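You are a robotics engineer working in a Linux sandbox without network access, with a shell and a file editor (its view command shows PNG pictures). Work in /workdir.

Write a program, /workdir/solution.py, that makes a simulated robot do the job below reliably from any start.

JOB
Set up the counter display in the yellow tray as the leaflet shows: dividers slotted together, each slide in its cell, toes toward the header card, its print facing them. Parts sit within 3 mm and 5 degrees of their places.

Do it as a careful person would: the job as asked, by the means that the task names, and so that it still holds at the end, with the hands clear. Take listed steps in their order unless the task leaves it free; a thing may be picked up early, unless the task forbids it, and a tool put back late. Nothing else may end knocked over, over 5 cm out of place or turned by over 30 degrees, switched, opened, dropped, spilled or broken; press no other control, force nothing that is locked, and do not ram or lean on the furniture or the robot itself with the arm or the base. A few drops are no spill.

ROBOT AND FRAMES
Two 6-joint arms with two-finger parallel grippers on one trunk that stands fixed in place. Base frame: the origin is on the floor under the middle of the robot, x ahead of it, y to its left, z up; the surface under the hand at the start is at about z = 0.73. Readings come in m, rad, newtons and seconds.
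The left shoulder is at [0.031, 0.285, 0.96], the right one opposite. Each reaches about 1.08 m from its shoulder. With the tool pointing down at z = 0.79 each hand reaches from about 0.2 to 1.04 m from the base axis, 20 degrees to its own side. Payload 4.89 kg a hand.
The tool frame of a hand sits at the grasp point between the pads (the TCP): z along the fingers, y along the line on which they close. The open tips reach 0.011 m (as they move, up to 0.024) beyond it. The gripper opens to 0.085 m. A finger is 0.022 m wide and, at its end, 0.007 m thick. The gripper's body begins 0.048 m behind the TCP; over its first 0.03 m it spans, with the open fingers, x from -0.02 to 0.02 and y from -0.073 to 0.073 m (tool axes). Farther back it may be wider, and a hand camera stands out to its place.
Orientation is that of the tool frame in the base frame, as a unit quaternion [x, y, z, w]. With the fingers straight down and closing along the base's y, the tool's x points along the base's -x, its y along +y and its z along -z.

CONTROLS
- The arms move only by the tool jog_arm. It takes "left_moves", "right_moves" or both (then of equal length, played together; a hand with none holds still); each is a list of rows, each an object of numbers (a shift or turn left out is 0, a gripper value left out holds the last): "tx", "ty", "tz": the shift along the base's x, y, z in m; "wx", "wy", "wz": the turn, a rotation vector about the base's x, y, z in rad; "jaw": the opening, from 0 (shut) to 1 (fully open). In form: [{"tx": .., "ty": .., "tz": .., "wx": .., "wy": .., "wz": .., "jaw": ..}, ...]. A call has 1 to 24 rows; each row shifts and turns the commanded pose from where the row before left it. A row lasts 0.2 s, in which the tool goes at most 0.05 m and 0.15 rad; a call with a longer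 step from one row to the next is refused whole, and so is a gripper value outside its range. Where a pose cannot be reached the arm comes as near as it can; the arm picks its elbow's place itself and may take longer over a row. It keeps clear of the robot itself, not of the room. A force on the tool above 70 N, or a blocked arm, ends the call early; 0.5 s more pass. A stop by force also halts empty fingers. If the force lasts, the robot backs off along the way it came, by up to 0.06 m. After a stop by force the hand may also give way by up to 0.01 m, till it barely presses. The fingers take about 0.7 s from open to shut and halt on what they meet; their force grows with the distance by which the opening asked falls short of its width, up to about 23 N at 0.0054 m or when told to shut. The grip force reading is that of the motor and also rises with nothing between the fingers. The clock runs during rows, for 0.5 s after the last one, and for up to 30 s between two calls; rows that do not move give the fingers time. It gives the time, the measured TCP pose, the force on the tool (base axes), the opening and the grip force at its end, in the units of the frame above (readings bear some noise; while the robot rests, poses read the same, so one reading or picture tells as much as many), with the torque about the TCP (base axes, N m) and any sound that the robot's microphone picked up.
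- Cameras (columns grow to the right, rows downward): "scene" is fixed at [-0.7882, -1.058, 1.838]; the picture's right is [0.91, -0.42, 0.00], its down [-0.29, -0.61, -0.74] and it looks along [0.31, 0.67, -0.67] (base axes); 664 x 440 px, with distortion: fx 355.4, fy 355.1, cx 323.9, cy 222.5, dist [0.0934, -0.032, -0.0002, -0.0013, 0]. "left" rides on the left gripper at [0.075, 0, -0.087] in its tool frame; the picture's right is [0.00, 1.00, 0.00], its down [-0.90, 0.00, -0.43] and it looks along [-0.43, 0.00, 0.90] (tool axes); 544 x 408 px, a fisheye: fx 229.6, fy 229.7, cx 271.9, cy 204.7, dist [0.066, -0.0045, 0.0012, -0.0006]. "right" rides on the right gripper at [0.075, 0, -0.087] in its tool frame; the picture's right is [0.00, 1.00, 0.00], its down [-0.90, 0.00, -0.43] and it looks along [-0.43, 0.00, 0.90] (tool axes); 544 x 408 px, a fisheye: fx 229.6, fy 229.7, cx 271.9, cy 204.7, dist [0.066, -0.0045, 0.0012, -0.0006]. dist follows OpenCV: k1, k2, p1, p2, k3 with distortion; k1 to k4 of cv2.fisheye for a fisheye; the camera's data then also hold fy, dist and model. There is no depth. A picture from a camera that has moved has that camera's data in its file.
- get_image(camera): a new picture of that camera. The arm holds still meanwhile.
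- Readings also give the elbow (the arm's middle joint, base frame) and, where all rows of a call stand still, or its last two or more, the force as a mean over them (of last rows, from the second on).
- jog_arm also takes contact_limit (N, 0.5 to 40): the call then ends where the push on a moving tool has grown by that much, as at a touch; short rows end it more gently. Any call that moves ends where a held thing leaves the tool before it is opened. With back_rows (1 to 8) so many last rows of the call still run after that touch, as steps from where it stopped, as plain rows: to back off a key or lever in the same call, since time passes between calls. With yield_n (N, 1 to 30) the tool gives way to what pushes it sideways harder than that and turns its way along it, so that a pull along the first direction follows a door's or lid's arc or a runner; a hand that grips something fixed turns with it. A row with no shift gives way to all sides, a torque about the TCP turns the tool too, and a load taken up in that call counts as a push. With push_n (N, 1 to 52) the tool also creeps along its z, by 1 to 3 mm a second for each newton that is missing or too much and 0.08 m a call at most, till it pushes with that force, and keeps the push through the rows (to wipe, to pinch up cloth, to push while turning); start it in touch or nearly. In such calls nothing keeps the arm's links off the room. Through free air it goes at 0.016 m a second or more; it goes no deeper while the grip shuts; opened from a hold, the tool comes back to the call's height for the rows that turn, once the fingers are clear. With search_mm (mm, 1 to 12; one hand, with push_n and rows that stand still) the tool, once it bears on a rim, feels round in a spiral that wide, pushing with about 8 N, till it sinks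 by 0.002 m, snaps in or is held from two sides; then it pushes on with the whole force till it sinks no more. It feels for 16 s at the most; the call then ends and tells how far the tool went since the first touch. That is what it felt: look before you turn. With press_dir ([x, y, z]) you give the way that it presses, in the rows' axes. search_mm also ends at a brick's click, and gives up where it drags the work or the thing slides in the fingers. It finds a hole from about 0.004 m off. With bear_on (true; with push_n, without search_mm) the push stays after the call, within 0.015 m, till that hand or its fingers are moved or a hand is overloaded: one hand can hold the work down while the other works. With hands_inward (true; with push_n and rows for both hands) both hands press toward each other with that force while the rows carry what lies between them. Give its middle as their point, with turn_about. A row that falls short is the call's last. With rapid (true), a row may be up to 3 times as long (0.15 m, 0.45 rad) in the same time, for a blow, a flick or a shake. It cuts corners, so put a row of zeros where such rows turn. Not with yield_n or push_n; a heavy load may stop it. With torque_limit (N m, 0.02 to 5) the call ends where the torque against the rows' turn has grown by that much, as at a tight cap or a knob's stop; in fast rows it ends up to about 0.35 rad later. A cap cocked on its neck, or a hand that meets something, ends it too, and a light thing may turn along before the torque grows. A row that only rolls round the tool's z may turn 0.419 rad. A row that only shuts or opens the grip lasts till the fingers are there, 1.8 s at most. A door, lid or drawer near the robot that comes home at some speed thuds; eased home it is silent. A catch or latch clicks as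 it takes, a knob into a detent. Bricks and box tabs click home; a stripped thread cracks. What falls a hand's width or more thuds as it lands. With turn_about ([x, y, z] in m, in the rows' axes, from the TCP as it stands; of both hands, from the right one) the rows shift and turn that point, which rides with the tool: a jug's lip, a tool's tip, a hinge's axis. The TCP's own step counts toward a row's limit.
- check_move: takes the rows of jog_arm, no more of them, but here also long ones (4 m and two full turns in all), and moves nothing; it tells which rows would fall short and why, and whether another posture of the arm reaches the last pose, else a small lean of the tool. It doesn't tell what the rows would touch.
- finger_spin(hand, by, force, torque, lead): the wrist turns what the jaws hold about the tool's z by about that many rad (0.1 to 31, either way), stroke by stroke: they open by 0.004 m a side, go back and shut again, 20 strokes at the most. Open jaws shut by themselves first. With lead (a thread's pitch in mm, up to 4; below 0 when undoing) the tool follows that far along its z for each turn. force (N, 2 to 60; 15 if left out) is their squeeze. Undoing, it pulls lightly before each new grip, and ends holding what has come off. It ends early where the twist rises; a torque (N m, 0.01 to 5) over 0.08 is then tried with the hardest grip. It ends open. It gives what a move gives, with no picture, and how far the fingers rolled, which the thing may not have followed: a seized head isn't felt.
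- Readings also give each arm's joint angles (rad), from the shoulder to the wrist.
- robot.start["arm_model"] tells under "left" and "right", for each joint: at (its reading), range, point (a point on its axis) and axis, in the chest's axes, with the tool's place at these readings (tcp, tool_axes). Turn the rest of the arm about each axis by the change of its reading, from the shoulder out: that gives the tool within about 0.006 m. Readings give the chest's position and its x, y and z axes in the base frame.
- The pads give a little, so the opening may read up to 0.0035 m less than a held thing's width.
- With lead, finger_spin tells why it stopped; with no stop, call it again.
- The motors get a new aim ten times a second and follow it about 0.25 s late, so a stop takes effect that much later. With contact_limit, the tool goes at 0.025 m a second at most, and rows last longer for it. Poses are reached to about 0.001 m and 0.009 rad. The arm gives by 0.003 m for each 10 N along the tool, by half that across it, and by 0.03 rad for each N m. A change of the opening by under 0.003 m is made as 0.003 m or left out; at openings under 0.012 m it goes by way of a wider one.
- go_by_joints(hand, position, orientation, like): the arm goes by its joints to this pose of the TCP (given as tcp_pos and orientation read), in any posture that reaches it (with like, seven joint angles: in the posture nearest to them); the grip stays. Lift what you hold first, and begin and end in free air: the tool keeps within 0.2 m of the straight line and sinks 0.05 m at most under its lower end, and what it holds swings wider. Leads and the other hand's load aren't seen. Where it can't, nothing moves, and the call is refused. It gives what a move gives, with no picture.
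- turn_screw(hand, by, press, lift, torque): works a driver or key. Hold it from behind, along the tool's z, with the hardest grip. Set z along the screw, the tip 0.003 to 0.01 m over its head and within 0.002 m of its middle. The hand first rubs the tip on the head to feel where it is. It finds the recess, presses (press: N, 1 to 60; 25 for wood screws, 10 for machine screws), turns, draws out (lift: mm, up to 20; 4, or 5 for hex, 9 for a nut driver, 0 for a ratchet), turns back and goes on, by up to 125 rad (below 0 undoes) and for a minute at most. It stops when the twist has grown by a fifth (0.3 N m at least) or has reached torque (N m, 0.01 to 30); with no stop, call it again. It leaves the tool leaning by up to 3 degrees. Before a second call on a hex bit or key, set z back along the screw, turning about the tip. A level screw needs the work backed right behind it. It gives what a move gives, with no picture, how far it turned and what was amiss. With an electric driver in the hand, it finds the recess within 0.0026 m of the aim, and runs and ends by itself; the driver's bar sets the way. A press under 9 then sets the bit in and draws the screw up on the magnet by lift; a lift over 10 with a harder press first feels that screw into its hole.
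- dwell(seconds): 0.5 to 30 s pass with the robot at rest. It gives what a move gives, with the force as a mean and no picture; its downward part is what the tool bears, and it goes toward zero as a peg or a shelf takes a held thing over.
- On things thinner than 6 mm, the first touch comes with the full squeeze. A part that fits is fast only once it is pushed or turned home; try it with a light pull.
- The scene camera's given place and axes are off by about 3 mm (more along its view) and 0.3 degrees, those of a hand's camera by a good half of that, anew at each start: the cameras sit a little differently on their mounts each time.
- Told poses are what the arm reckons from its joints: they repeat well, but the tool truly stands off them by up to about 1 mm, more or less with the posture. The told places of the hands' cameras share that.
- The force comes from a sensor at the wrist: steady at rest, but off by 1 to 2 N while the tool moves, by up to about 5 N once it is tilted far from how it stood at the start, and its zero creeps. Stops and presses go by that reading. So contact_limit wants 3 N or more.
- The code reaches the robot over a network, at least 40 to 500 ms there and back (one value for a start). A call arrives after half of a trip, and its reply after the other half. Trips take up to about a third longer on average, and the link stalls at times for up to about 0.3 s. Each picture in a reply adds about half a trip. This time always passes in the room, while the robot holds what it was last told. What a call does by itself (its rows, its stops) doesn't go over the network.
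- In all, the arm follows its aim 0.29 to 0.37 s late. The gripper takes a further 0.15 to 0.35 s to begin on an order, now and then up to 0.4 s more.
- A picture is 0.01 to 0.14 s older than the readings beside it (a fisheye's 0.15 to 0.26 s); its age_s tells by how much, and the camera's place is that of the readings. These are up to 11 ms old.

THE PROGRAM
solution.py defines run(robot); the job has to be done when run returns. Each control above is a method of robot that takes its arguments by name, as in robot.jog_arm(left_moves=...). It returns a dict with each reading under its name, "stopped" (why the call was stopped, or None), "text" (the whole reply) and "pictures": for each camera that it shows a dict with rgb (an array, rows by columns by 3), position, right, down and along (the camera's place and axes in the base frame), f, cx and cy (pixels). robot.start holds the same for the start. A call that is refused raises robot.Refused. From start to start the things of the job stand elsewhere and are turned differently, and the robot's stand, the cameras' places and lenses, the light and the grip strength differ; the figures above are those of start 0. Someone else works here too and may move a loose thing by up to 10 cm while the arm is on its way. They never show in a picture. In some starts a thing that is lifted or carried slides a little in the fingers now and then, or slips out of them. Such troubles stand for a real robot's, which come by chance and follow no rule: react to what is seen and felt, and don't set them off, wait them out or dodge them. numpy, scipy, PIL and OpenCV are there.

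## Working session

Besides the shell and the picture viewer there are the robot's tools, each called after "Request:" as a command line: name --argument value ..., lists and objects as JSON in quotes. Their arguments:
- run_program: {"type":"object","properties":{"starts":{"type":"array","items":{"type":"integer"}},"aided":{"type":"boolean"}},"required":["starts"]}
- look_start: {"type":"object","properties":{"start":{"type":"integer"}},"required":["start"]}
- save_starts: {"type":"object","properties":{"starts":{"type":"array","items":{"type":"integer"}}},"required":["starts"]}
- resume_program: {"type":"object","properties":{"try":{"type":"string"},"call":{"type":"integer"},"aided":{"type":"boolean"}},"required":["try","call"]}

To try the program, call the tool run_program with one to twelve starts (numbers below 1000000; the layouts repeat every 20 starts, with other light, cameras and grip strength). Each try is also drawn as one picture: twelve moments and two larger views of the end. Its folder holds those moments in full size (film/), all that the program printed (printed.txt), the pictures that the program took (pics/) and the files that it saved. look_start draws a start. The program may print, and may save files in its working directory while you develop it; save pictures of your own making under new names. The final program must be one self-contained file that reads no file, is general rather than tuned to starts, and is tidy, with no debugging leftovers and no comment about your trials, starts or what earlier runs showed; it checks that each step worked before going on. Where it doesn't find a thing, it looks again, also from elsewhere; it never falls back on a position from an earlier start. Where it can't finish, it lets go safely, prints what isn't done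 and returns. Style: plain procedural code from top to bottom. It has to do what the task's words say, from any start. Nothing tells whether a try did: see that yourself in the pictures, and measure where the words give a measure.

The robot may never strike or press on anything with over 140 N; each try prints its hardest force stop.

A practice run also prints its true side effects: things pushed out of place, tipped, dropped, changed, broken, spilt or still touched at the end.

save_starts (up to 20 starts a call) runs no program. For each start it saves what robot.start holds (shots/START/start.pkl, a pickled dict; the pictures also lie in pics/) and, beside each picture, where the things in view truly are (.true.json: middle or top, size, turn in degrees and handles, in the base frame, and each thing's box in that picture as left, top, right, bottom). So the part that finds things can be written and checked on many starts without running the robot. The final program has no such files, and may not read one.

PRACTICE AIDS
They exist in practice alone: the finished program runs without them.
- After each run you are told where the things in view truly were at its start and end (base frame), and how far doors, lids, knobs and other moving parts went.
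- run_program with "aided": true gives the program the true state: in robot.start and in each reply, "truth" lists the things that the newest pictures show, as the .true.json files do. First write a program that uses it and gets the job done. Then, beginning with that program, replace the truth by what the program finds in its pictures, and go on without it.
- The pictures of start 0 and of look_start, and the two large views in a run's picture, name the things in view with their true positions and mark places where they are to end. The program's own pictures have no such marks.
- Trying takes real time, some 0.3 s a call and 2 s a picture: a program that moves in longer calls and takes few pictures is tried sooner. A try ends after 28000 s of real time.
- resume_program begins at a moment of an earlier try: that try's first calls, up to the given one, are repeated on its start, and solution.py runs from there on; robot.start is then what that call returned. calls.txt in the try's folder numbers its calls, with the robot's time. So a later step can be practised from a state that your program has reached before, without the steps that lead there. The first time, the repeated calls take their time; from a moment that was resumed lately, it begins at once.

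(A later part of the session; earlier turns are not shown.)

Request:
run_program --starts '[712,713,714,715,716,717,718,719,720,721,722,723]'

```text
start 712: the program ran to its end; ended at 747 s after 347 calls; force stops 0; side effects: none; picture: runs/047_start712/film.png
truly, at the start (base frame, m): display tray middle [0.74, 0.089, 0.756], turned -92.0 degrees; three-slot divider middle [0.756, 0.371, 0.755], turned 6.0 degrees; one-slot divider middle [0.752, 0.408, 0.755], turned 6.0 degrees; one-slot divider middle [0.76, 0.333, 0.755], turned 6.0 degrees; one-slot divider middle [0.764, 0.295, 0.755], turned 6.0 degrees; header card middle [0.749, 0.443, 0.805], turned 6.0 degrees; blue slide middle [0.759, -0.197, 0.752], turned -90.0 degrees; blue slide middle [0.587, -0.284, 0.752], turned -94.0 degrees; pink slide middle [0.792, -0.363, 0.752], turned -87.0 degrees; pink slide middle [0.589, -0.103, 0.752], turned -92.0 degrees; orange slide middle [0.633, -0.395, 0.752], turned -92.0 degrees; orange slide middle [0.782, -0.117, 0.752], turned -92.0 degrees; green slide middle [0.576, -0.198, 0.752], turned -96.0 degrees; green slide middle [0.831, -0.282, 0.752], turned 97.0 degrees; card stand middle [0.756, 0.371, 0.741], turned -84.0 degrees
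truly, at the end (base frame, m): display tray middle [0.716, 0.09, 0.756], turned -92.0 degrees; three-slot divider middle [0.713, 0.09, 0.751], turned -92.0 degrees; one-slot divider middle [0.715, 0.158, 0.751], turned -1.0 degrees; one-slot divider middle [0.713, 0.091, 0.751], turned -2.0 degrees; one-slot divider middle [0.712, 0.024, 0.751], turned -2.0 degrees; header card middle [0.864, 0.085, 0.801], turned -92.0 degrees; blue slide middle [0.79, 0.19, 0.756], turned -92.0 degrees; blue slide middle [0.787, 0.122, 0.756], turned -92.0 degrees; pink slide middle [0.785, 0.055, 0.756], turned -92.0 degrees; pink slide middle [0.784, -0.011, 0.756], turned -92.0 degrees; orange slide middle [0.643, 0.194, 0.756], turned -92.0 degrees; orange slide middle [0.641, 0.127, 0.756], turned -93.0 degrees; green slide middle [0.64, 0.059, 0.756], turned -92.0 degrees; green slide middle [0.637, -0.009, 0.756], turned -92.0 degrees; yellow sole layer middle [0.605, 0.644, 0.745], turned -90.0 degrees; black sole layer middle [0.605, 0.732, 0.745], turned -90.0 degrees

start 713: the program ran to its end; ended at 959 s after 406 calls; force stops 0; side effects: none; picture: runs/047_start713/film.png
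truly, at the start (base frame, m): display tray middle [0.833, 0.092, 0.756], turned 89.0 degrees; three-slot divider middle [0.822, 0.356, 0.755], turned 4.0 degrees; one-slot divider middle [0.82, 0.394, 0.755], turned 4.0 degrees; one-slot divider middle [0.824, 0.318, 0.755], turned 4.0 degrees; one-slot divider middle [0.827, 0.28, 0.755], turned 4.0 degrees; header card middle [0.817, 0.429, 0.805], turned 4.0 degrees; blue slide middle [0.894, -0.189, 0.752], turned -91.0 degrees; blue slide middle [0.685, -0.278, 0.752], turned -93.0 degrees; pink slide middle [0.89, -0.364, 0.752], turned -96.0 degrees; pink slide middle [0.689, -0.103, 0.752], turned -84.0 degrees; orange slide middle [0.707, -0.38, 0.752], turned -59.0 degrees; orange slide middle [0.863, -0.115, 0.752], turned -94.0 degrees; green slide middle [0.684, -0.187, 0.752], turned -98.0 degrees; green slide middle [0.838, -0.273, 0.752], turned -94.0 degrees; card stand middle [0.822, 0.356, 0.741], turned -86.0 degrees; yellow sole layer middle [0.705, 0.644, 0.745], turned -90.0 degrees
truly, at the end (base frame, m): display tray middle [0.825, 0.091, 0.756], turned 86.0 degrees; three-slot divider middle [0.827, 0.091, 0.751], turned -94.0 degrees; one-slot divider middle [0.822, 0.024, 0.751], turned -4.0 degrees; one-slot divider middle [0.827, 0.091, 0.751], turned -4.0 degrees; one-slot divider middle [0.832, 0.158, 0.751], turned -4.0 degrees; header card middle [0.676, 0.102, 0.801], turned 86.0 degrees; blue slide middle [0.747, -0.004, 0.756], turned 86.0 degrees; blue slide middle [0.752, 0.062, 0.756], turned 86.0 degrees; pink slide middle [0.755, 0.128, 0.756], turned 86.0 degrees; pink slide middle [0.759, 0.196, 0.756], turned 86.0 degrees; orange slide middle [0.891, -0.015,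 0.756], turned 86.0 degrees; orange slide middle [0.897, 0.053, 0.756], turned 88.0 degrees; green slide middle [0.901, 0.119, 0.756], turned 87.0 degrees; green slide middle [0.905, 0.187, 0.756], turned 86.0 degrees; yellow sole layer middle [0.705, 0.644, 0.745], turned -90.0 degrees
Trying again: the left hand did not get to its place (stopped in row 10 (left hand): the held thing left the tool; the commanded pose is now the measured one).
Trying again: the right hand did not get to its place (stopped in row 7 (right hand): the held thing left the tool; the commanded pose is now the measured one).

start 714: the program ran to its end; ended at 853 s after 361 calls; force stops 0; side effects: none; picture: runs/047_start714/film.png
truly, at the start (base frame, m): display tray middle [0.687, 0.132, 0.756], turned -88.0 degrees; three-slot divider middle [0.683, 0.425, 0.755], turned 3.0 degrees; one-slot divider middle [0.681, 0.463, 0.755], turned 3.0 degrees; one-slot divider middle [0.685, 0.387, 0.755], turned 3.0 degrees; one-slot divider middle [0.687, 0.349, 0.755], turned 3.0 degrees; header card middle [0.679, 0.498, 0.805], turned 3.0 degrees; blue slide middle [0.776, -0.145, 0.752], turned -93.0 degrees; blue slide middle [0.615, -0.236, 0.752], turned 93.0 degrees; pink slide middle [0.775, -0.323, 0.752], turned -73.0 degrees; pink slide middle [0.6, -0.058, 0.752], turned -88.0 degrees; orange slide middle [0.599, -0.334, 0.752], turned -96.0 degrees; orange slide middle [0.765, -0.064, 0.752], turned -88.0 degrees; green slide middle [0.588, -0.134, 0.752], turned -93.0 degrees; green slide middle [0.772, -0.223, 0.752], turned -86.0 degrees; card stand middle [0.683, 0.425, 0.741], turned -87.0 degrees; leaflet middle [1.014, -0.084, 0.863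], turned -106.0 degrees
truly, at the end (base frame, m): display tray middle [0.69, 0.131, 0.756], turned -88.0 degrees; three-slot divider middle [0.688, 0.131, 0.751], turned -88.0 degrees; one-slot divider middle [0.685, 0.198, 0.751], turned 2.0 degrees; one-slot divider middle [0.687, 0.131, 0.751], turned 2.0 degrees; one-slot divider middle [0.689, 0.065, 0.751], turned 2.0 degrees; header card middle [0.839, 0.136, 0.801], turned -88.0 degrees; blue slide middle [0.758, 0.233, 0.756], turned -88.0 degrees; blue slide middle [0.76, 0.167, 0.756], turned -89.0 degrees; pink slide middle [0.763, 0.1, 0.756], turned -88.0 degrees; pink slide middle [0.764, 0.034, 0.756], turned -90.0 degrees; orange slide middle [0.612, 0.23, 0.756], turned -89.0 degrees; orange slide middle [0.615, 0.162, 0.756], turned -89.0 degrees; green slide middle [0.617, 0.096, 0.756], turned -89.0 degrees; green slide middle [0.618, 0.028, 0.756], turned -89.0 degrees; card stand middle [0.683, 0.423, 0.741], turned -87.0 degrees; yellow sole layer middle [0.605, 0.694, 0.745], turned -90.0 degrees
Trying again: the right hand did not get to its place (stopped in row 5 (right hand): the held thing left the tool; the commanded pose is now the measured one).

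start 715: the program ran to its end; ended at 714 s after 319 calls; force stops 0; side effects: none; picture: runs/047_start715/film.png
truly, at the start (base frame, m): display tray middle [0.669, -0.058, 0.756], turned -86.0 degrees; three-slot divider middle [0.754, 0.234, 0.755], turned 16.0 degrees; one-slot divider middle [0.743, 0.271, 0.755], turned 16.0 degrees; one-slot divider middle [0.764, 0.198, 0.755], turned 16.0 degrees; one-slot divider middle [0.775, 0.161, 0.755], turned 16.0 degrees; header card middle [0.734, 0.304, 0.805], turned 16.0 degrees; blue slide middle [0.798, -0.367, 0.752], turned -87.0 degrees; blue slide middle [0.605, -0.431, 0.752], turned -93.0 degrees; pink slide middle [0.878, -0.554, 0.752], turned 79.0 degrees; pink slide middle [0.6, -0.258, 0.752], turned -88.0 degrees; orange slide middle [0.57, -0.534, 0.752], turned -93.0 degrees; orange slide middle [0.797, -0.26, 0.752], turned -88.0 degrees; green slide middle [0.636, -0.354, 0.752], turned -90.0 degrees; green slide middle [0.787, -0.461, 0.752], turned -84.0 degrees; card stand middle [0.754, 0.234, 0.741], turned -74.0 degrees
truly, at the end (base frame, m): display tray middle [0.669, -0.056, 0.756], turned -87.0 degrees; three-slot divider middle [0.667, -0.056, 0.751], turned -87.0 degrees; one-slot divider middle [0.663, 0.011, 0.751], turned 3.0 degrees; one-slot divider middle [0.666, -0.056, 0.751], turned 3.0 degrees; one-slot divider middle [0.67, -0.123, 0.751], turned 3.0 degrees; header card middle [0.817, -0.048, 0.801], turned -87.0 degrees; blue slide middle [0.734, 0.049, 0.756], turned -88.0 degrees; blue slide middle [0.738, -0.018, 0.756], turned -88.0 degrees; pink slide middle [0.742, -0.086, 0.756], turned -86.0 degrees; pink slide middle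 [0.746, -0.153, 0.756], turned -88.0 degrees; orange slide middle [0.59, 0.041, 0.756], turned -87.0 degrees; orange slide middle [0.593, -0.026, 0.756], turned -88.0 degrees; green slide middle [0.597, -0.093, 0.756], turned -87.0 degrees; green slide middle [0.6, -0.16, 0.756], turned -87.0 degrees; yellow sole layer middle [0.605, 0.494, 0.745], turned -90.0 degrees; black sole layer middle [0.605, 0.582, 0.745], turned -90.0 degrees
Trying again: the orange slide is not where it was.

start 716: the program ran to its end; ended at 747 s after 336 calls; force stops 0; side effects: none; picture: runs/047_start716/film.png
truly, at the start (base frame, m): display tray middle [0.758, 0.082, 0.756], turned -92.0 degrees; three-slot divider middle [0.725, 0.372, 0.755], turned 15.0 degrees; one-slot divider middle [0.715, 0.409, 0.755], turned 15.0 degrees; one-slot divider middle [0.735, 0.336, 0.755], turned 15.0 degrees; one-slot divider middle [0.745, 0.299, 0.755], turned 15.0 degrees; header card middle [0.706, 0.443, 0.805], turned 15.0 degrees; blue slide middle [0.913, -0.189, 0.752], turned -84.0 degrees; blue slide middle [0.651, -0.272, 0.752], turned -75.0 degrees; pink slide middle [0.806, -0.361, 0.752], turned -89.0 degrees; pink slide middle [0.65, -0.108, 0.752], turned -88.0 degrees; orange slide middle [0.625, -0.374, 0.752], turned -102.0 degrees; orange slide middle [0.827, -0.106, 0.752], turned -89.0 degrees; green slide middle [0.631, -0.181, 0.752], turned 89.0 degrees; green slide middle [0.813, -0.282, 0.752], turned -82.0 degrees; card stand middle [0.725, 0.372, 0.741], turned -75.0 degrees
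truly, at the end (base frame, m): display tray middle [0.753, 0.084, 0.756], turned -93.0 degrees; three-slot divider middle [0.75, 0.084, 0.751], turned -93.0 degrees; one-slot divider middle [0.754, 0.151, 0.751], turned -3.0 degrees; one-slot divider middle [0.75, 0.084, 0.751], turned -3.0 degrees; one-slot divider middle [0.747, 0.017, 0.751], turned -3.0 degrees; header card middle [0.902, 0.076, 0.801], turned -93.0 degrees; blue slide middle [0.828, 0.18, 0.756], turned -93.0 degrees; blue slide middle [0.825, 0.114, 0.756], turned -94.0 degrees; pink slide middle [0.821, 0.047, 0.756], turned -93.0 degrees; pink slide middle [0.817, -0.019, 0.756], turned -94.0 degrees; orange slide middle [0.683, 0.189, 0.756], turned -94.0 degrees; orange slide middle [0.68, 0.122, 0.756], turned -94.0 degrees; green slide middle [0.676, 0.054, 0.756], turned -94.0 degrees; green slide middle [0.671, -0.012, 0.756], turned -94.0 degrees; yellow sole layer middle [0.655, 0.644, 0.745], turned -90.0 degrees; card stand middle [0.724, 0.376, 0.741], turned -76.0 degrees

start 717: the program ran to its end; ended at 1156 s after 413 calls; force stops 0; side effects: none; picture: runs/047_start717/film.png
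truly, at the start (base frame, m): display tray middle [0.84, 0.006, 0.756], turned -89.0 degrees; three-slot divider middle [0.77, 0.31, 0.755], turned -18.0 degrees; one-slot divider middle [0.781, 0.346, 0.755], turned -18.0 degrees; one-slot divider middle [0.758, 0.274, 0.755], turned -18.0 degrees; one-slot divider middle [0.747, 0.238, 0.755], turned -18.0 degrees; header card middle [0.792, 0.38, 0.805], turned -18.0 degrees; blue slide middle [0.92, -0.295, 0.752], turned -92.0 degrees; blue slide middle [0.717, -0.379, 0.752], turned -93.0 degrees; pink slide middle [0.966, -0.482, 0.752], turned -91.0 degrees; pink slide middle [0.701, -0.203, 0.752], turned -92.0 degrees; orange slide middle [0.72, -0.464, 0.752], turned -91.0 degrees; orange slide middle [0.934, -0.217, 0.752], turned -88.0 degrees; green slide middle [0.7, -0.296, 0.752], turned -95.0 degrees; green slide middle [0.892, -0.375, 0.752], turned -91.0 degrees; card stand middle [0.77, 0.31, 0.741], turned -108.0 degrees; yellow sole layer middle [0.705, 0.544, 0.745], turned -90.0 degrees
truly, at the end (base frame, m): display tray middle [0.801, -0.1, 0.756], turned -108.0 degrees; three-slot divider middle [0.799, -0.099, 0.751], turned -108.0 degrees; one-slot divider middle [0.819, -0.036, 0.751], turned -18.0 degrees; one-slot divider middle [0.8, -0.1, 0.751], turned -17.0 degrees; one-slot divider middle [0.778, -0.163, 0.751], turned -18.0 degrees; header card middle [0.943, -0.146, 0.801], turned -108.0 degrees; blue slide middle [0.899, -0.025, 0.756], turned -108.0 degrees; blue slide middle [0.879, -0.089, 0.756], turned -109.0 degrees; pink slide middle [0.858, -0.153, 0.756], turned -109.0 degrees; pink slide middle [0.836, -0.217, 0.756], turned -109.0 degrees; orange slide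 middle [0.76, 0.019, 0.756], turned -108.0 degrees; orange slide middle [0.74, -0.044, 0.756], turned -109.0 degrees; green slide middle [0.718, -0.108, 0.756], turned -108.0 degrees; green slide middle [0.697, -0.172, 0.756], turned -109.0 degrees; yellow sole layer middle [0.705, 0.544, 0.745], turned -90.0 degrees; black sole layer middle [0.705, 0.632, 0.745], turned -90.0 degrees
Trying again: the tray is not where it was.
Trying again: the right hand did not get to its place (stopped in row 5 (right hand): the held thing left the tool; the commanded pose is now the measured one).

start 718: the program ran to its end; ended at 857 s after 378 calls; force stops 0; side effects: none; picture: runs/047_start718/film.png
truly, at the start (base frame, m): display tray middle [0.691, 0.041, 0.756], turned -86.0 degrees; three-slot divider middle [0.729, 0.364, 0.755], turned 10.0 degrees; one-slot divider middle [0.723, 0.401, 0.755], turned 10.0 degrees; one-slot divider middle [0.736, 0.326, 0.755], turned 10.0 degrees; one-slot divider middle [0.743, 0.289, 0.755], turned 10.0 degrees; header card middle [0.716, 0.435, 0.805], turned 10.0 degrees; blue slide middle [0.784, -0.243, 0.752], turned -91.0 degrees; blue slide middle [0.58, -0.327, 0.752], turned -94.0 degrees; pink slide middle [0.814, -0.453, 0.752], turned 101.0 degrees; pink slide middle [0.614, -0.157, 0.752], turned -86.0 degrees; orange slide middle [0.579, -0.427, 0.752], turned 108.0 degrees; orange slide middle [0.772, -0.171, 0.752], turned -92.0 degrees; green slide middle [0.605, -0.241, 0.752], turned -90.0 degrees; green slide middle [0.872, -0.365, 0.752], turned 85.0 degrees; card stand middle [0.729, 0.364, 0.741], turned -80.0 degrees
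truly, at the end (base frame, m): display tray middle [0.689, 0.039, 0.756], turned -86.0 degrees; three-slot divider middle [0.686, 0.039, 0.751], turned -86.0 degrees; one-slot divider middle [0.682, 0.105, 0.751], turned 4.0 degrees; one-slot divider middle [0.687, 0.039, 0.751], turned -176.0 degrees; one-slot divider middle [0.691, -0.028, 0.751], turned 4.0 degrees; header card middle [0.836, 0.049, 0.801], turned -86.0 degrees; blue slide middle [0.753, 0.144, 0.756], turned -86.0 degrees; blue slide middle [0.758, 0.077, 0.756], turned -85.0 degrees; pink slide middle [0.764, 0.01, 0.756], turned -86.0 degrees; pink slide middle [0.768, -0.057, 0.756], turned -85.0 degrees; orange slide middle [0.608, 0.133, 0.756], turned -86.0 degrees; orange slide middle [0.612, 0.067, 0.756], turned -88.0 degrees; green slide middle [0.617, 0.001, 0.756], turned -86.0 degrees; green slide middle [0.622, -0.067, 0.756], turned -86.0 degrees; yellow sole layer middle [0.605, 0.594, 0.745], turned -90.0 degrees; black sole layer middle [0.605, 0.682, 0.745], turned -90.0 degrees
Trying again: the left hand did not get to its place (stopped in row 5 (left hand): the held thing left the tool; the commanded pose is now the measured one).
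Trying again: the blue slide is not where it was.

start 719: the program ran to its end; ended at 763 s after 344 calls; force stops 0; side effects: none; picture: runs/047_start719/film.png
truly, at the start (base frame, m): display tray middle [0.781, 0.083, 0.756], turned -89.0 degrees; three-slot divider middle [0.859, 0.372, 0.755], turned 9.0 degrees; one-slot divider middle [0.853, 0.41, 0.755], turned 9.0 degrees; one-slot divider middle [0.865, 0.335, 0.755], turned 9.0 degrees; one-slot divider middle [0.871, 0.297, 0.755], turned 9.0 degrees; header card middle [0.847, 0.444, 0.805], turned 9.0 degrees; blue slide middle [0.877, -0.201, 0.752], turned -95.0 degrees; blue slide middle [0.691, -0.278, 0.752], turned -86.0 degrees; pink slide middle [0.885, -0.36, 0.752], turned -90.0 degrees; pink slide middle [0.716, -0.118, 0.752], turned -92.0 degrees; orange slide middle [0.689, -0.375, 0.752], turned -105.0 degrees; orange slide middle [0.901, -0.12, 0.752], turned -93.0 degrees; green slide middle [0.694, -0.195, 0.752], turned -92.0 degrees; green slide middle [0.897, -0.282, 0.752], turned -83.0 degrees; card stand middle [0.859, 0.372, 0.741], turned -81.0 degrees
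truly, at the end (base frame, m): display tray middle [0.777, 0.081, 0.756], turned -90.0 degrees; three-slot divider middle [0.775, 0.08, 0.751], turned -90.0 degrees; one-slot divider middle [0.774, 0.147, 0.751], turned 0.0 degrees; one-slot divider middle [0.775, 0.081, 0.751], turned 0.0 degrees; one-slot divider middle [0.775, 0.014, 0.751], turned 0.0 degrees; header card middle [0.925, 0.083, 0.801], turned -90.0 degrees; blue slide middle [0.848, 0.181, 0.756], turned -91.0 degrees; blue slide middle [0.848, 0.116, 0.756], turned -92.0 degrees; pink slide middle [0.848, 0.048, 0.756], turned -91.0 degrees; pink slide middle [0.849, -0.018, 0.756], turned -92.0 degrees; orange slide middle [0.702, 0.182, 0.756], turned -91.0 degrees; orange slide middle [0.702, 0.115, 0.756], turned -91.0 degrees; green slide middle [0.703, 0.048, 0.756], turned -91.0 degrees; green slide middle [0.702, -0.019, 0.756], turned -90.0 degrees; yellow sole layer middle [0.705, 0.644, 0.745], turned -90.0 degrees

start 720: the program ran to its end; ended at 851 s after 335 calls; force stops 0; side effects: none; picture: runs/047_start720/film.png
truly, at the start (base frame, m): display tray middle [0.579, 0.034, 0.756], turned -88.0 degrees; three-slot divider middle [0.572, 0.358, 0.755], turned 18.0 degrees; one-slot divider middle [0.56, 0.394, 0.755], turned 18.0 degrees; one-slot divider middle [0.583, 0.322, 0.755], turned 18.0 degrees; one-slot divider middle [0.595, 0.286, 0.755], turned 18.0 degrees; header card middle [0.549, 0.427, 0.805], turned 18.0 degrees; blue slide middle [0.676, -0.242, 0.752], turned -93.0 degrees; blue slide middle [0.483, -0.337, 0.752], turned -92.0 degrees; pink slide middle [0.65, -0.419, 0.752], turned -90.0 degrees; pink slide middle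 [0.486, -0.161, 0.752], turned -85.0 degrees; orange slide middle [0.472, -0.417, 0.752], turned -86.0 degrees; orange slide middle [0.67, -0.158, 0.752], turned -87.0 degrees; green slide middle [0.494, -0.244, 0.752], turned -88.0 degrees; green slide middle [0.672, -0.325, 0.752], turned -84.0 degrees; card stand middle [0.572, 0.358, 0.741], turned -72.0 degrees; leaflet middle [0.896, -0.149, 0.863], turned -81.0 degrees
truly, at the end (base frame, m): display tray middle [0.576, 0.033, 0.756], turned -88.0 degrees; three-slot divider middle [0.574, 0.033, 0.751], turned -88.0 degrees; one-slot divider middle [0.571, 0.1, 0.751], turned 2.0 degrees; one-slot divider middle [0.574, 0.033, 0.751], turned 2.0 degrees; one-slot divider middle [0.576, -0.034, 0.751], turned 2.0 degrees; header card middle [0.726, 0.039, 0.801], turned -88.0 degrees; blue slide middle [0.644, 0.137, 0.756], turned -88.0 degrees; blue slide middle [0.646, 0.07, 0.756], turned -89.0 degrees; pink slide middle [0.648, 0.003, 0.756], turned -90.0 degrees; pink slide middle [0.651, -0.064, 0.756], turned -88.0 degrees; orange slide middle [0.498, 0.132, 0.756], turned -89.0 degrees; orange slide middle [0.499, 0.065, 0.756], turned -90.0 degrees; green slide middle [0.502, -0.003, 0.756], turned -89.0 degrees; green slide middle [0.505, -0.07, 0.756], turned -88.0 degrees; yellow sole layer middle [0.505, 0.594, 0.745], turned -90.0 degrees; card stand middle [0.57, 0.362, 0.741], turned -72.0 degrees

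start 721: the program ran to its end; ended at 919 s after 393 calls; force stops 0; side effects: none; picture: runs/047_start721/film.png
truly, at the start (base frame, m): display tray middle [0.672, 0.055, 0.756], turned -91.0 degrees; three-slot divider middle [0.757, 0.321, 0.755], turned -5.0 degrees; one-slot divider middle [0.76, 0.359, 0.755], turned -5.0 degrees; one-slot divider middle [0.753, 0.283, 0.755], turned -5.0 degrees; one-slot divider middle [0.75, 0.245, 0.755], turned -5.0 degrees; header card middle [0.763, 0.393, 0.805], turned -5.0 degrees; blue slide middle [0.805, -0.242, 0.752], turned -95.0 degrees; blue slide middle [0.577, -0.318, 0.752], turned -93.0 degrees; pink slide middle [0.898, -0.375, 0.752], turned -82.0 degrees; pink slide middle [0.575, -0.16, 0.752], turned -83.0 degrees; orange slide middle [0.571, -0.393, 0.752], turned -92.0 degrees; orange slide middle [0.794, -0.156, 0.752], turned -97.0 degrees; green slide middle [0.6, -0.242, 0.752], turned -93.0 degrees; green slide middle [0.728, -0.328, 0.752], turned -92.0 degrees; card stand middle [0.757, 0.321, 0.741], turned -95.0 degrees; yellow sole layer middle [0.605, 0.594, 0.745], turned -90.0 degrees
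truly, at the end (base frame, m): display tray middle [0.673, 0.053, 0.756], turned -92.0 degrees; three-slot divider middle [0.671, 0.053, 0.751], turned -92.0 degrees; one-slot divider middle [0.672, 0.12, 0.751], turned -2.0 degrees; one-slot divider middle [0.67, 0.053, 0.751], turned -2.0 degrees; one-slot divider middle [0.668, -0.014, 0.751], turned -2.0 degrees; header card middle [0.821, 0.048, 0.801], turned -92.0 degrees; blue slide middle [0.748, 0.151, 0.756], turned -93.0 degrees; blue slide middle [0.746, 0.085, 0.756], turned -93.0 degrees; pink slide middle [0.743, 0.017, 0.756], turned -92.0 degrees; pink slide middle [0.741, -0.05, 0.756], turned -92.0 degrees; orange slide middle [0.601, 0.156, 0.756], turned -91.0 degrees; orange slide middle [0.599, 0.09, 0.756], turned -93.0 degrees; green slide middle [0.598, 0.023, 0.756], turned -93.0 degrees; green slide middle [0.594, -0.043, 0.756], turned -93.0 degrees; yellow sole layer middle [0.605, 0.594, 0.745], turned -90.0 degrees; black sole layer middle [0.605, 0.682, 0.745], turned -90.0 degrees
Trying again: the left hand did not get to its place (stopped in row 10 (left hand): the held thing left the tool; the commanded pose is now the measured one).
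Trying again: the left hand did not get to its place (stopped in row 6 (left hand): the held thing left the tool; the commanded pose is now the measured one).

start 722: the program ran to its end; ended at 722 s after 325 calls; force stops 0; side effects: none; picture: runs/047_start722/film.png
truly, at the start (base frame, m): display tray middle [0.775, -0.012, 0.756], turned -91.0 degrees; three-slot divider middle [0.796, 0.304, 0.755], turned 27.0 degrees; one-slot divider middle [0.779, 0.338, 0.755], turned 27.0 degrees; one-slot divider middle [0.814, 0.27, 0.755], turned 27.0 degrees; one-slot divider middle [0.831, 0.236, 0.755], turned 27.0 degrees; header card middle [0.763, 0.369, 0.805], turned 27.0 degrees; blue slide middle [0.86, -0.284, 0.752], turned -88.0 degrees; blue slide middle [0.676, -0.371, 0.752], turned -84.0 degrees; pink slide middle [0.867, -0.464, 0.752], turned -97.0 degrees; pink slide middle [0.707, -0.202, 0.752], turned -88.0 degrees; orange slide middle [0.702, -0.475, 0.752], turned -103.0 degrees; orange slide middle [0.912, -0.207, 0.752], turned -90.0 degrees; green slide middle [0.69, -0.286, 0.752], turned -95.0 degrees; green slide middle [0.903, -0.376, 0.752], turned -80.0 degrees; card stand middle [0.796, 0.304, 0.741], turned -63.0 degrees; yellow sole layer middle [0.705, 0.544, 0.745], turned -90.0 degrees
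truly, at the end (base frame, m): display tray middle [0.755, -0.012, 0.756], turned -91.0 degrees; three-slot divider middle [0.752, -0.012, 0.751], turned -91.0 degrees; one-slot divider middle [0.753, 0.055, 0.751], turned -1.0 degrees; one-slot divider middle [0.752, -0.012, 0.751], turned -1.0 degrees; one-slot divider middle [0.752, -0.079, 0.751], turned -1.0 degrees; header card middle [0.903, -0.013, 0.801], turned -90.0 degrees; blue slide middle [0.826, 0.087, 0.756], turned -91.0 degrees; blue slide middle [0.825, 0.022, 0.756], turned -92.0 degrees; pink slide middle [0.824, -0.046, 0.756], turned -91.0 degrees; pink slide middle [0.824, -0.112, 0.756], turned -91.0 degrees; orange slide middle [0.68, 0.089, 0.756], turned -91.0 degrees; orange slide middle [0.679, 0.023, 0.756], turned -92.0 degrees; green slide middle [0.679, -0.045, 0.756], turned -91.0 degrees; green slide middle [0.678, -0.112, 0.756], turned -91.0 degrees; yellow sole layer middle [0.705, 0.544, 0.745], turned -90.0 degrees; black sole layer middle [0.705, 0.632, 0.745], turned -90.0 degrees

start 723: the program ran to its end; ended at 745 s after 330 calls; force stops 0; side effects: none; picture: runs/047_start723/film.png
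truly, at the start (base frame, m): display tray middle [0.673, -0.068, 0.756], turned -89.0 degrees; three-slot divider middle [0.811, 0.217, 0.755], turned 14.0 degrees; one-slot divider middle [0.802, 0.253, 0.755], turned 14.0 degrees; one-slot divider middle [0.82, 0.18, 0.755], turned 14.0 degrees; one-slot divider middle [0.829, 0.143, 0.755], turned 14.0 degrees; header card middle [0.794, 0.287, 0.805], turned 14.0 degrees; blue slide middle [0.786, -0.336, 0.752], turned -85.0 degrees; blue slide middle [0.588, -0.421, 0.752], turned -96.0 degrees; pink slide middle [0.838, -0.524, 0.752], turned -90.0 degrees; pink slide middle [0.599, -0.263, 0.752], turned -84.0 degrees; orange slide middle [0.574, -0.516, 0.752], turned -95.0 degrees; orange slide middle [0.769, -0.256, 0.752], turned -93.0 degrees; green slide middle [0.609, -0.342, 0.752], turned -88.0 degrees; green slide middle [0.805, -0.416, 0.752], turned -86.0 degrees; card stand middle [0.811, 0.217, 0.741], turned -76.0 degrees
truly, at the end (base frame, m): display tray middle [0.67, -0.067, 0.756], turned -89.0 degrees; three-slot divider middle [0.668, -0.067, 0.751], turned -89.0 degrees; one-slot divider middle [0.666, 0.0, 0.751], turned 1.0 degrees; one-slot divider middle [0.667, -0.067, 0.751], turned 1.0 degrees; one-slot divider middle [0.669, -0.134, 0.751], turned 1.0 degrees; header card middle [0.818, -0.066, 0.801], turned -89.0 degrees; blue slide middle [0.739, 0.036, 0.756], turned -89.0 degrees; blue slide middle [0.74, -0.032, 0.756], turned -90.0 degrees; pink slide middle [0.742, -0.1, 0.756], turned -88.0 degrees; pink slide middle [0.742, -0.166, 0.756], turned -89.0 degrees; orange slide middle [0.594, 0.033, 0.756], turned -90.0 degrees; orange slide middle [0.595,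 -0.035, 0.756], turned -89.0 degrees; green slide middle [0.596, -0.103, 0.756], turned -89.0 degrees; green slide middle [0.597, -0.169, 0.756], turned -89.0 degrees; yellow sole layer middle [0.605, 0.494, 0.745], turned -90.0 degrees; black sole layer middle [0.605, 0.582, 0.745], turned -90.0 degrees
Trying again: the right hand did not get to its place (stopped in row 7 (right hand): the held thing left the tool; the commanded pose is now the measured one).
```

```bash
cd /workdir && cp solution.py bak/solution_047.py && cat > /tmp/v047.txt <<'EOF'
start 712
truly, at the end (base frame, m): display tray middle [0.716, 0.09, 0.756], turned -92.0 degrees; three-slot divider middle [0.713, 0.09, 0.751], turned -92.0 degrees; one-slot divider middle [0.715, 0.158, 0.751], turned -1.0 degrees; one-slot divider middle [0.713, 0.091, 0.751], turned -2.0 degrees; one-slot divider middle [0.712, 0.024, 0.751], turned -2.0 degrees; header card middle [0.864, 0.085, 0.801], turned -92.0 degrees; blue slide middle [0.79, 0.19, 0.756], turned -92.0 degrees; blue slide middle [0.787, 0.122, 0.756], turned -92.0 degrees; pink slide middle [0.785, 0.055, 0.756], turned -92.0 degrees; pink slide middle [0.784, -0.011, 0.756], turned -92.0 degrees; orange slide middle [0.643, 0.194, 0.756], turned -92.0 degrees; orange slide middle [0.641, 0.127, 0.756], turned -93.0 degrees; green slide middle [0.64, 0.059, 0.756], turned -92.0 degrees; green slide middle [0.637, -0.009, 0.756], turned -92.0 degrees
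start 713
truly, at the end (base frame, m): display tray middle [0.825, 0.091, 0.756], turned 86.0 degrees; three-slot divider middle [0.827, 0.091, 0.751], turned -94.0 degrees; one-slot divider middle [0.822, 0.024, 0.751], turned -4.0 degrees; one-slot divider middle [0.827, 0.091, 0.751], turned -4.0 degrees; one-slot divider middle [0.832, 0.158, 0.751], turned -4.0 degrees; header card middle [0.676, 0.102, 0.801], turned 86.0 degrees; blue slide middle [0.747, -0.004, 0.756], turned 86.0 degrees; blue slide middle [0.752, 0.062, 0.756], turned 86.0 degrees; pink slide middle [0.755, 0.128, 0.756], turned 86.0 degrees; pink slide middle [0.759, 0.196, 0.756], turned 86.0 degrees; orange slide middle [0.891, -0.015, 0.756], turned 86.0 degrees; orange slide middle [0.897, 0.053, 0.756], turned 88.0 degrees; green slide middle [0.901, 0.119, 0.756], turned 87.0 degrees; green slide middle [0.905, 0.187, 0.756], turned 86.0 degrees
start 714
truly, at the end (base frame, m): display tray middle [0.69, 0.131, 0.756], turned -88.0 degrees; three-slot divider middle [0.688, 0.131, 0.751], turned -88.0 degrees; one-slot divider middle [0.685, 0.198, 0.751], turned 2.0 degrees; one-slot divider middle [0.687, 0.131, 0.751], turned 2.0 degrees; one-slot divider middle [0.689, 0.065, 0.751], turned 2.0 degrees; header card middle [0.839, 0.136, 0.801], turned -88.0 degrees; blue slide middle [0.758, 0.233, 0.756], turned -88.0 degrees; blue slide middle [0.76, 0.167, 0.756], turned -89.0 degrees; pink slide middle [0.763, 0.1, 0.756], turned -88.0 degrees; pink slide middle [0.764, 0.034, 0.756], turned -90.0 degrees; orange slide middle [0.612, 0.23, 0.756], turned -89.0 degrees; orange slide middle [0.615, 0.162, 0.756], turned -89.0 degrees; green slide middle [0.617, 0.096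, 0.756], turned -89.0 degrees; green slide middle [0.618, 0.028, 0.756], turned -89.0 degrees
start 715
truly, at the end (base frame, m): display tray middle [0.669, -0.056, 0.756], turned -87.0 degrees; three-slot divider middle [0.667, -0.056, 0.751], turned -87.0 degrees; one-slot divider middle [0.663, 0.011, 0.751], turned 3.0 degrees; one-slot divider middle [0.666, -0.056, 0.751], turned 3.0 degrees; one-slot divider middle [0.67, -0.123, 0.751], turned 3.0 degrees; header card middle [0.817, -0.048, 0.801], turned -87.0 degrees; blue slide middle [0.734, 0.049, 0.756], turned -88.0 degrees; blue slide middle [0.738, -0.018, 0.756], turned -88.0 degrees; pink slide middle [0.742, -0.086, 0.756], turned -86.0 degrees; pink slide middle [0.746, -0.153, 0.756], turned -88.0 degrees; orange slide middle [0.59, 0.041, 0.756], turned -87.0 degrees; orange slide middle [0.593, -0.026, 0.756], turned -88.0 degrees; green slide middle [0.597, -0.093, 0.756], turned -87.0 degrees; green slide middle [0.6, -0.16, 0.756], turned -87.0 degrees
start 716
truly, at the end (base frame, m): display tray middle [0.753, 0.084, 0.756], turned -93.0 degrees; three-slot divider middle [0.75, 0.084, 0.751], turned -93.0 degrees; one-slot divider middle [0.754, 0.151, 0.751], turned -3.0 degrees; one-slot divider middle [0.75, 0.084, 0.751], turned -3.0 degrees; one-slot divider middle [0.747, 0.017, 0.751], turned -3.0 degrees; header card middle [0.902, 0.076, 0.801], turned -93.0 degrees; blue slide middle [0.828, 0.18, 0.756], turned -93.0 degrees; blue slide middle [0.825, 0.114, 0.756], turned -94.0 degrees; pink slide middle [0.821, 0.047, 0.756], turned -93.0 degrees; pink slide middle [0.817, -0.019, 0.756], turned -94.0 degrees; orange slide middle [0.683, 0.189, 0.756], turned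 -94.0 degrees; orange slide middle [0.68, 0.122, 0.756], turned -94.0 degrees; green slide middle [0.676, 0.054, 0.756], turned -94.0 degrees; green slide middle [0.671, -0.012, 0.756], turned -94.0 degrees
start 717
truly, at the end (base frame, m): display tray middle [0.801, -0.1, 0.756], turned -108.0 degrees; three-slot divider middle [0.799, -0.099, 0.751], turned -108.0 degrees; one-slot divider middle [0.819, -0.036, 0.751], turned -18.0 degrees; one-slot divider middle [0.8, -0.1, 0.751], turned -17.0 degrees; one-slot divider middle [0.778, -0.163, 0.751], turned -18.0 degrees; header card middle [0.943, -0.146, 0.801], turned -108.0 degrees; blue slide middle [0.899, -0.025, 0.756], turned -108.0 degrees; blue slide middle [0.879, -0.089, 0.756], turned -109.0 degrees; pink slide middle [0.858, -0.153, 0.756], turned -109.0 degrees; pink slide middle [0.836, -0.217, 0.756], turned -109.0 degrees; orange slide middle [0.76, 0.019, 0.756], turned -108.0 degrees; orange slide middle [0.74, -0.044, 0.756], turned -109.0 degrees; green slide middle [0.718, -0.108, 0.756], turned -108.0 degrees; green slide middle [0.697, -0.172, 0.756], turned -109.0 degrees
start 718
truly, at the end (base frame, m): display tray middle [0.689, 0.039, 0.756], turned -86.0 degrees; three-slot divider middle [0.686, 0.039, 0.751], turned -86.0 degrees; one-slot divider middle [0.682, 0.105, 0.751], turned 4.0 degrees; one-slot divider middle [0.687, 0.039, 0.751], turned -176.0 degrees; one-slot divider middle [0.691, -0.028, 0.751], turned 4.0 degrees; header card middle [0.836, 0.049, 0.801], turned -86.0 degrees; blue slide middle [0.753, 0.144, 0.756], turned -86.0 degrees; blue slide middle [0.758, 0.077, 0.756], turned -85.0 degrees; pink slide middle [0.764, 0.01, 0.756],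 turned -86.0 degrees; pink slide middle [0.768, -0.057, 0.756], turned -85.0 degrees; orange slide middle [0.608, 0.133, 0.756], turned -86.0 degrees; orange slide middle [0.612, 0.067, 0.756], turned -88.0 degrees; green slide middle [0.617, 0.001, 0.756], turned -86.0 degrees; green slide middle [0.622, -0.067, 0.756], turned -86.0 degrees
start 719
truly, at the end (base frame, m): display tray middle [0.777, 0.081, 0.756], turned -90.0 degrees; three-slot divider middle [0.775, 0.08, 0.751], turned -90.0 degrees; one-slot divider middle [0.774, 0.147, 0.751], turned 0.0 degrees; one-slot divider middle [0.775, 0.081, 0.751], turned 0.0 degrees; one-slot divider middle [0.775, 0.014, 0.751], turned 0.0 degrees; header card middle [0.925, 0.083, 0.801], turned -90.0 degrees; blue slide middle [0.848, 0.181, 0.756], turned -91.0 degrees; blue slide middle [0.848, 0.116, 0.756], turned -92.0 degrees; pink slide middle [0.848, 0.048, 0.756], turned -91.0 degrees; pink slide middle [0.849, -0.018, 0.756], turned -92.0 degrees; orange slide middle [0.702, 0.182, 0.756], turned -91.0 degrees; orange slide middle [0.702, 0.115, 0.756], turned -91.0 degrees; green slide middle [0.703, 0.048, 0.756], turned -91.0 degrees; green slide middle [0.702, -0.019, 0.756], turned -90.0 degrees
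start 720
truly, at the end (base frame, m): display tray middle [0.576, 0.033, 0.756], turned -88.0 degrees; three-slot divider middle [0.574, 0.033, 0.751], turned -88.0 degrees; one-slot divider middle [0.571, 0.1, 0.751], turned 2.0 degrees; one-slot divider middle [0.574, 0.033, 0.751], turned 2.0 degrees; one-slot divider middle [0.576, -0.034, 0.751], turned 2.0 degrees; header card middle [0.726, 0.039, 0.801], turned -88.0 degrees; blue slide middle [0.644, 0.137, 0.756], turned -88.0 degrees; blue slide middle [0.646, 0.07, 0.756], turned -89.0 degrees; pink slide middle [0.648, 0.003, 0.756], turned -90.0 degrees; pink slide middle [0.651, -0.064, 0.756], turned -88.0 degrees; orange slide middle [0.498, 0.132, 0.756], turned -89.0 degrees; orange slide middle [0.499, 0.065, 0.756], turned -90.0 degrees; green slide middle [0.502, -0.003, 0.756], turned -89.0 degrees; green slide middle [0.505, -0.07, 0.756], turned -88.0 degrees
start 721
truly, at the end (base frame, m): display tray middle [0.673, 0.053, 0.756], turned -92.0 degrees; three-slot divider middle [0.671, 0.053, 0.751], turned -92.0 degrees; one-slot divider middle [0.672, 0.12, 0.751], turned -2.0 degrees; one-slot divider middle [0.67, 0.053, 0.751], turned -2.0 degrees; one-slot divider middle [0.668, -0.014, 0.751], turned -2.0 degrees; header card middle [0.821, 0.048, 0.801], turned -92.0 degrees; blue slide middle [0.748, 0.151, 0.756], turned -93.0 degrees; blue slide middle [0.746, 0.085, 0.756], turned -93.0 degrees; pink slide middle [0.743, 0.017, 0.756], turned -92.0 degrees; pink slide middle [0.741, -0.05, 0.756], turned -92.0 degrees; orange slide middle [0.601, 0.156, 0.756], turned -91.0 degrees; orange slide middle [0.599, 0.09, 0.756], turned -93.0 degrees; green slide middle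 [0.598, 0.023, 0.756], turned -93.0 degrees; green slide middle [0.594, -0.043, 0.756], turned -93.0 degrees
start 722
truly, at the end (base frame, m): display tray middle [0.755, -0.012, 0.756], turned -91.0 degrees; three-slot divider middle [0.752, -0.012, 0.751], turned -91.0 degrees; one-slot divider middle [0.753, 0.055, 0.751], turned -1.0 degrees; one-slot divider middle [0.752, -0.012, 0.751], turned -1.0 degrees; one-slot divider middle [0.752, -0.079, 0.751], turned -1.0 degrees; header card middle [0.903, -0.013, 0.801], turned -90.0 degrees; blue slide middle [0.826, 0.087, 0.756], turned -91.0 degrees; blue slide middle [0.825, 0.022, 0.756], turned -92.0 degrees; pink slide middle [0.824, -0.046, 0.756], turned -91.0 degrees; pink slide middle [0.824, -0.112, 0.756], turned -91.0 degrees; orange slide middle [0.68, 0.089, 0.756], turned -91.0 degrees; orange slide middle [0.679, 0.023, 0.756], turned -92.0 degrees; green slide middle [0.679, -0.045, 0.756], turned -91.0 degrees; green slide middle [0.678, -0.112, 0.756], turned -91.0 degrees
start 723
truly, at the end (base frame, m): display tray middle [0.67, -0.067, 0.756], turned -89.0 degrees; three-slot divider middle [0.668, -0.067, 0.751], turned -89.0 degrees; one-slot divider middle [0.666, 0.0, 0.751], turned 1.0 degrees; one-slot divider middle [0.667, -0.067, 0.751], turned 1.0 degrees; one-slot divider middle [0.669, -0.134, 0.751], turned 1.0 degrees; header card middle [0.818, -0.066, 0.801], turned -89.0 degrees; blue slide middle [0.739, 0.036, 0.756], turned -89.0 degrees; blue slide middle [0.74, -0.032, 0.756], turned -90.0 degrees; pink slide middle [0.742, -0.1, 0.756], turned -88.0 degrees; pink slide middle [0.742, -0.166, 0.756], turned -89.0 degrees; orange slide middle [0.594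, 0.033, 0.756], turned -90.0 degrees; orange slide middle [0.595, -0.035, 0.756], turned -89.0 degrees; green slide middle [0.596, -0.103, 0.756], turned -89.0 degrees; green slide middle [0.597, -0.169, 0.756], turned -89.0 degrees
EOF
python3 dev/verdict.py < /tmp/v047.txt; cat /tmp/bias.py; cat dev/verdict.py; cat /tmp/ends.py; python3 /tmp/ends.py 047
```

```text
start 712
   parts 13 worst 1.7 mm (orange slide) angle 1.4 | 1.0 1.3 1.4 0.9 1.0 1.5 1.0 1.1 1.5 1.7 1.7 0.4 1.4
start 713
   parts 13 worst 2.2 mm (orange slide) angle 1.9 | 0.1 0.5 0.1 0.6 1.3 0.7 0.4 1.8 1.9 2.2 0.7 1.1 1.8
start 714
   parts 13 worst 1.5 mm (one-slot divider) angle 1.8 | 0.1 0.9 1.0 1.5 0.7 0.7 0.3 1.0 1.2 0.9 1.0 1.2 0.3
start 715
   parts 13 worst 1.4 mm (orange slide) angle 1.0 | 0.1 0.5 1.0 0.6 0.3 1.0 0.8 0.5 0.9 1.4 0.9 1.2 0.6
start 716
   parts 13 worst 1.9 mm (pink slide) angle 0.8 | 1.0 0.7 1.0 0.4 0.7 1.5 0.9 1.1 1.9 0.8 0.4 0.7 1.6
start 717
   parts 13 worst 1.7 mm (green slide) angle 1.0 | 0.4 0.9 1.1 0.4 0.8 1.5 1.1 0.8 1.6 0.8 1.0 1.5 1.7
start 718
   parts 13 worst 1.9 mm (pink slide) angle 2.0 | 1.0 0.8 0.1 0.7 1.2 0.3 0.6 1.9 1.4 1.3 0.2 0.8 1.0
start 719
   parts 13 worst 1.4 mm (header card) angle 2.2 | 1.0 1.2 0.0 0.3 1.4 0.9 1.2 0.2 1.3 0.9 0.8 1.2 0.9
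start 720
   parts 13 worst 1.7 mm (header card) angle 2.1 | 0.1 0.6 0.1 0.5 1.7 1.2 1.0 0.9 0.9 1.5 1.5 0.4 0.3
start 721
   parts 13 worst 1.8 mm (green slide) angle 1.1 | 0.1 1.4 1.0 0.6 0.5 0.5 1.4 0.2 0.6 0.7 0.9 1.4 1.8
start 722
   parts 13 worst 1.7 mm (pink slide) angle 1.5 | 1.0 0.6 1.0 0.4 0.6 1.2 1.7 1.7 1.6 0.9 1.5 0.7 1.1
start 723
   parts 13 worst 1.5 mm (header card) angle 1.1 | 0.0 0.9 1.0 0.1 1.5 1.4 0.5 0.8 0.7 1.0 0.6 1.3 0.4
import re,sys,numpy as np
cells={'blue':(71,1),'pink':(71,-1),'orange':(-75,1),'green':(-75,-1)}
R_={}
for line in sys.stdin:
    if line.startswith('start '): name=line.split()[1]
    if not line.startswith('truly, at the end'): continue
    T=[(n.strip(),np.array(eval(p))*1000,float(a)) for n,p,a in re.findall(r'[:;] ([^;\[]+) middle (\[[^\]]+\]), turned (\S+) degrees',line)]
    _,c,a=[t for t in T if 'tray' in t[0]][0]
    def errs(yaw):
        r=np.radians(yaw+90); R=np.array([[np.cos(r),np.sin(r)],[-np.sin(r),np.cos(r)]]); out=[]
        for n,p,t in T:
            q=R@(p-c)[:2]; d=(t-yaw+180)%360-180
            if 'slide' in n:
                x,s=cells[n.split()[0]]; y=min((33.5,100.5),key=lambda y:abs(q[1]-s*y)); out.append((n[:4]+'%+d'%(s*y),q-(x,s*y),d))
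            elif 'one-slot' in n: y=min((-67,0,67),key=lambda y:abs(q[1]-y)); out.append(('long%+d'%y,q-(-2,y),0))
            elif 'three' in n: out.append(('cross',q-(-2,0),0))
            elif 'header' in n: out.append(('head',q-(148.5,0),d))
        return out
    best=min(np.arange(a-0.5,a+0.51,0.05),key=lambda y:sum(min(np.sum(e[1]**2),25) for e in errs(y)))
    E=errs(best)
    S=np.array([e[1] for e in E if e[0][:4] in('blue','pink','oran','gree')]); C=np.array([e[1] for e in E if e[0][:4] in('long','cros')])
    print(name,'yaw',a,'slides mean',S.mean(0).round(1),'sd',S.std(0).round(1),'cards',C.mean(0).round(1),'head',[e[1].round(1) for e in E if e[0]=='head'])
    if a<0:
        for n,e,d in E: R_.setdefault(n,[]).append([*e,d])
for n,v in R_.items(): print(n,np.mean(v,0).round(2),np.std(v,0).round(2))
"""verdict.py < text of the run's reply: measures the end truth against the places"""
import re,sys,numpy as np
for line in sys.stdin:
    if line.startswith('start '): print(line[:150].strip())
    if not line.startswith('truly, at the end'): continue
    T=[(n.strip(),np.array(eval(p))*1000,float(a)) for n,p,a in re.findall(r'[:;] ([^;\[]+) middle (\[[^\]]+\]), turned (\S+) degrees',line)]
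    _,c,a=[t for t in T if 'tray' in t[0]][0]
    # the turn is rounded to a degree: refine it from the parts themselves
    cells={'blue':(71,1),'pink':(71,-1),'orange':(-75,1),'green':(-75,-1)}
    def errs(yaw):
        r=np.radians(yaw+90); R=np.array([[np.cos(r),np.sin(r)],[-np.sin(r),np.cos(r)]]); out=[]
        for n,p,t in T:
            q=R@(p-c)[:2]; d=(t-yaw+180)%360-180
            if 'slide' in n:
                x,s=cells[n.split()[0]]; e=min((q-(x,s*y) for y in (33.5,100.5)),key=np.linalg.norm); out.append((n,e,p[2]-756,d))
            elif 'one-slot' in n: out.append((n,min((q-(-2,y) for y in (-67,0,67)),key=np.linalg.norm),p[2]-751,(d)%180-90))
            elif 'three' in n: out.append((n,q-(-2,0),p[2]-751,(d+90)%180-90))
            elif 'header' in n: out.append((n,q-(148.5,0),p[2]-801,d))
        return out
    best=min(np.arange(a-0.5,a+0.51,0.05),key=lambda y:sum(min(np.sum(e[1]**2),25) for e in errs(y)))
    E=errs(best); w=max(E,key=lambda e:np.linalg.norm([*e[1],e[2]]))
    print('   parts %d worst %.1f mm (%s) angle %.1f |'%(len(E),np.linalg.norm([*w[1],w[2]]),w[0],max(abs(e[3]) for e in E)),' '.join('%.1f'%np.linalg.norm([*e[1],e[2]]) for e in E))
exec(open('/workdir/dev/off.py').read())
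import sys
ims=[]
for d in sorted(glob.glob('/workdir/runs/%s_*'%sys.argv[1])):
    fs=sorted((f for f in glob.glob(d+'/pics/*_left.png')),key=lambda f:int(f.split('/')[-1].split('_')[0]))
    im=cv2.imread(fs[-1])[:,:,::-1][20:340,130:414]; im=cv2.resize(im,None,fx=1.7,fy=1.7,interpolation=cv2.INTER_CUBIC)[::-1,::-1].copy()
    cv2.putText(im,d[-3:],(5,25),0,0.8,(255,0,0),2); ims.append(im)
save('/tmp/a.png',tile(ims,4))
```

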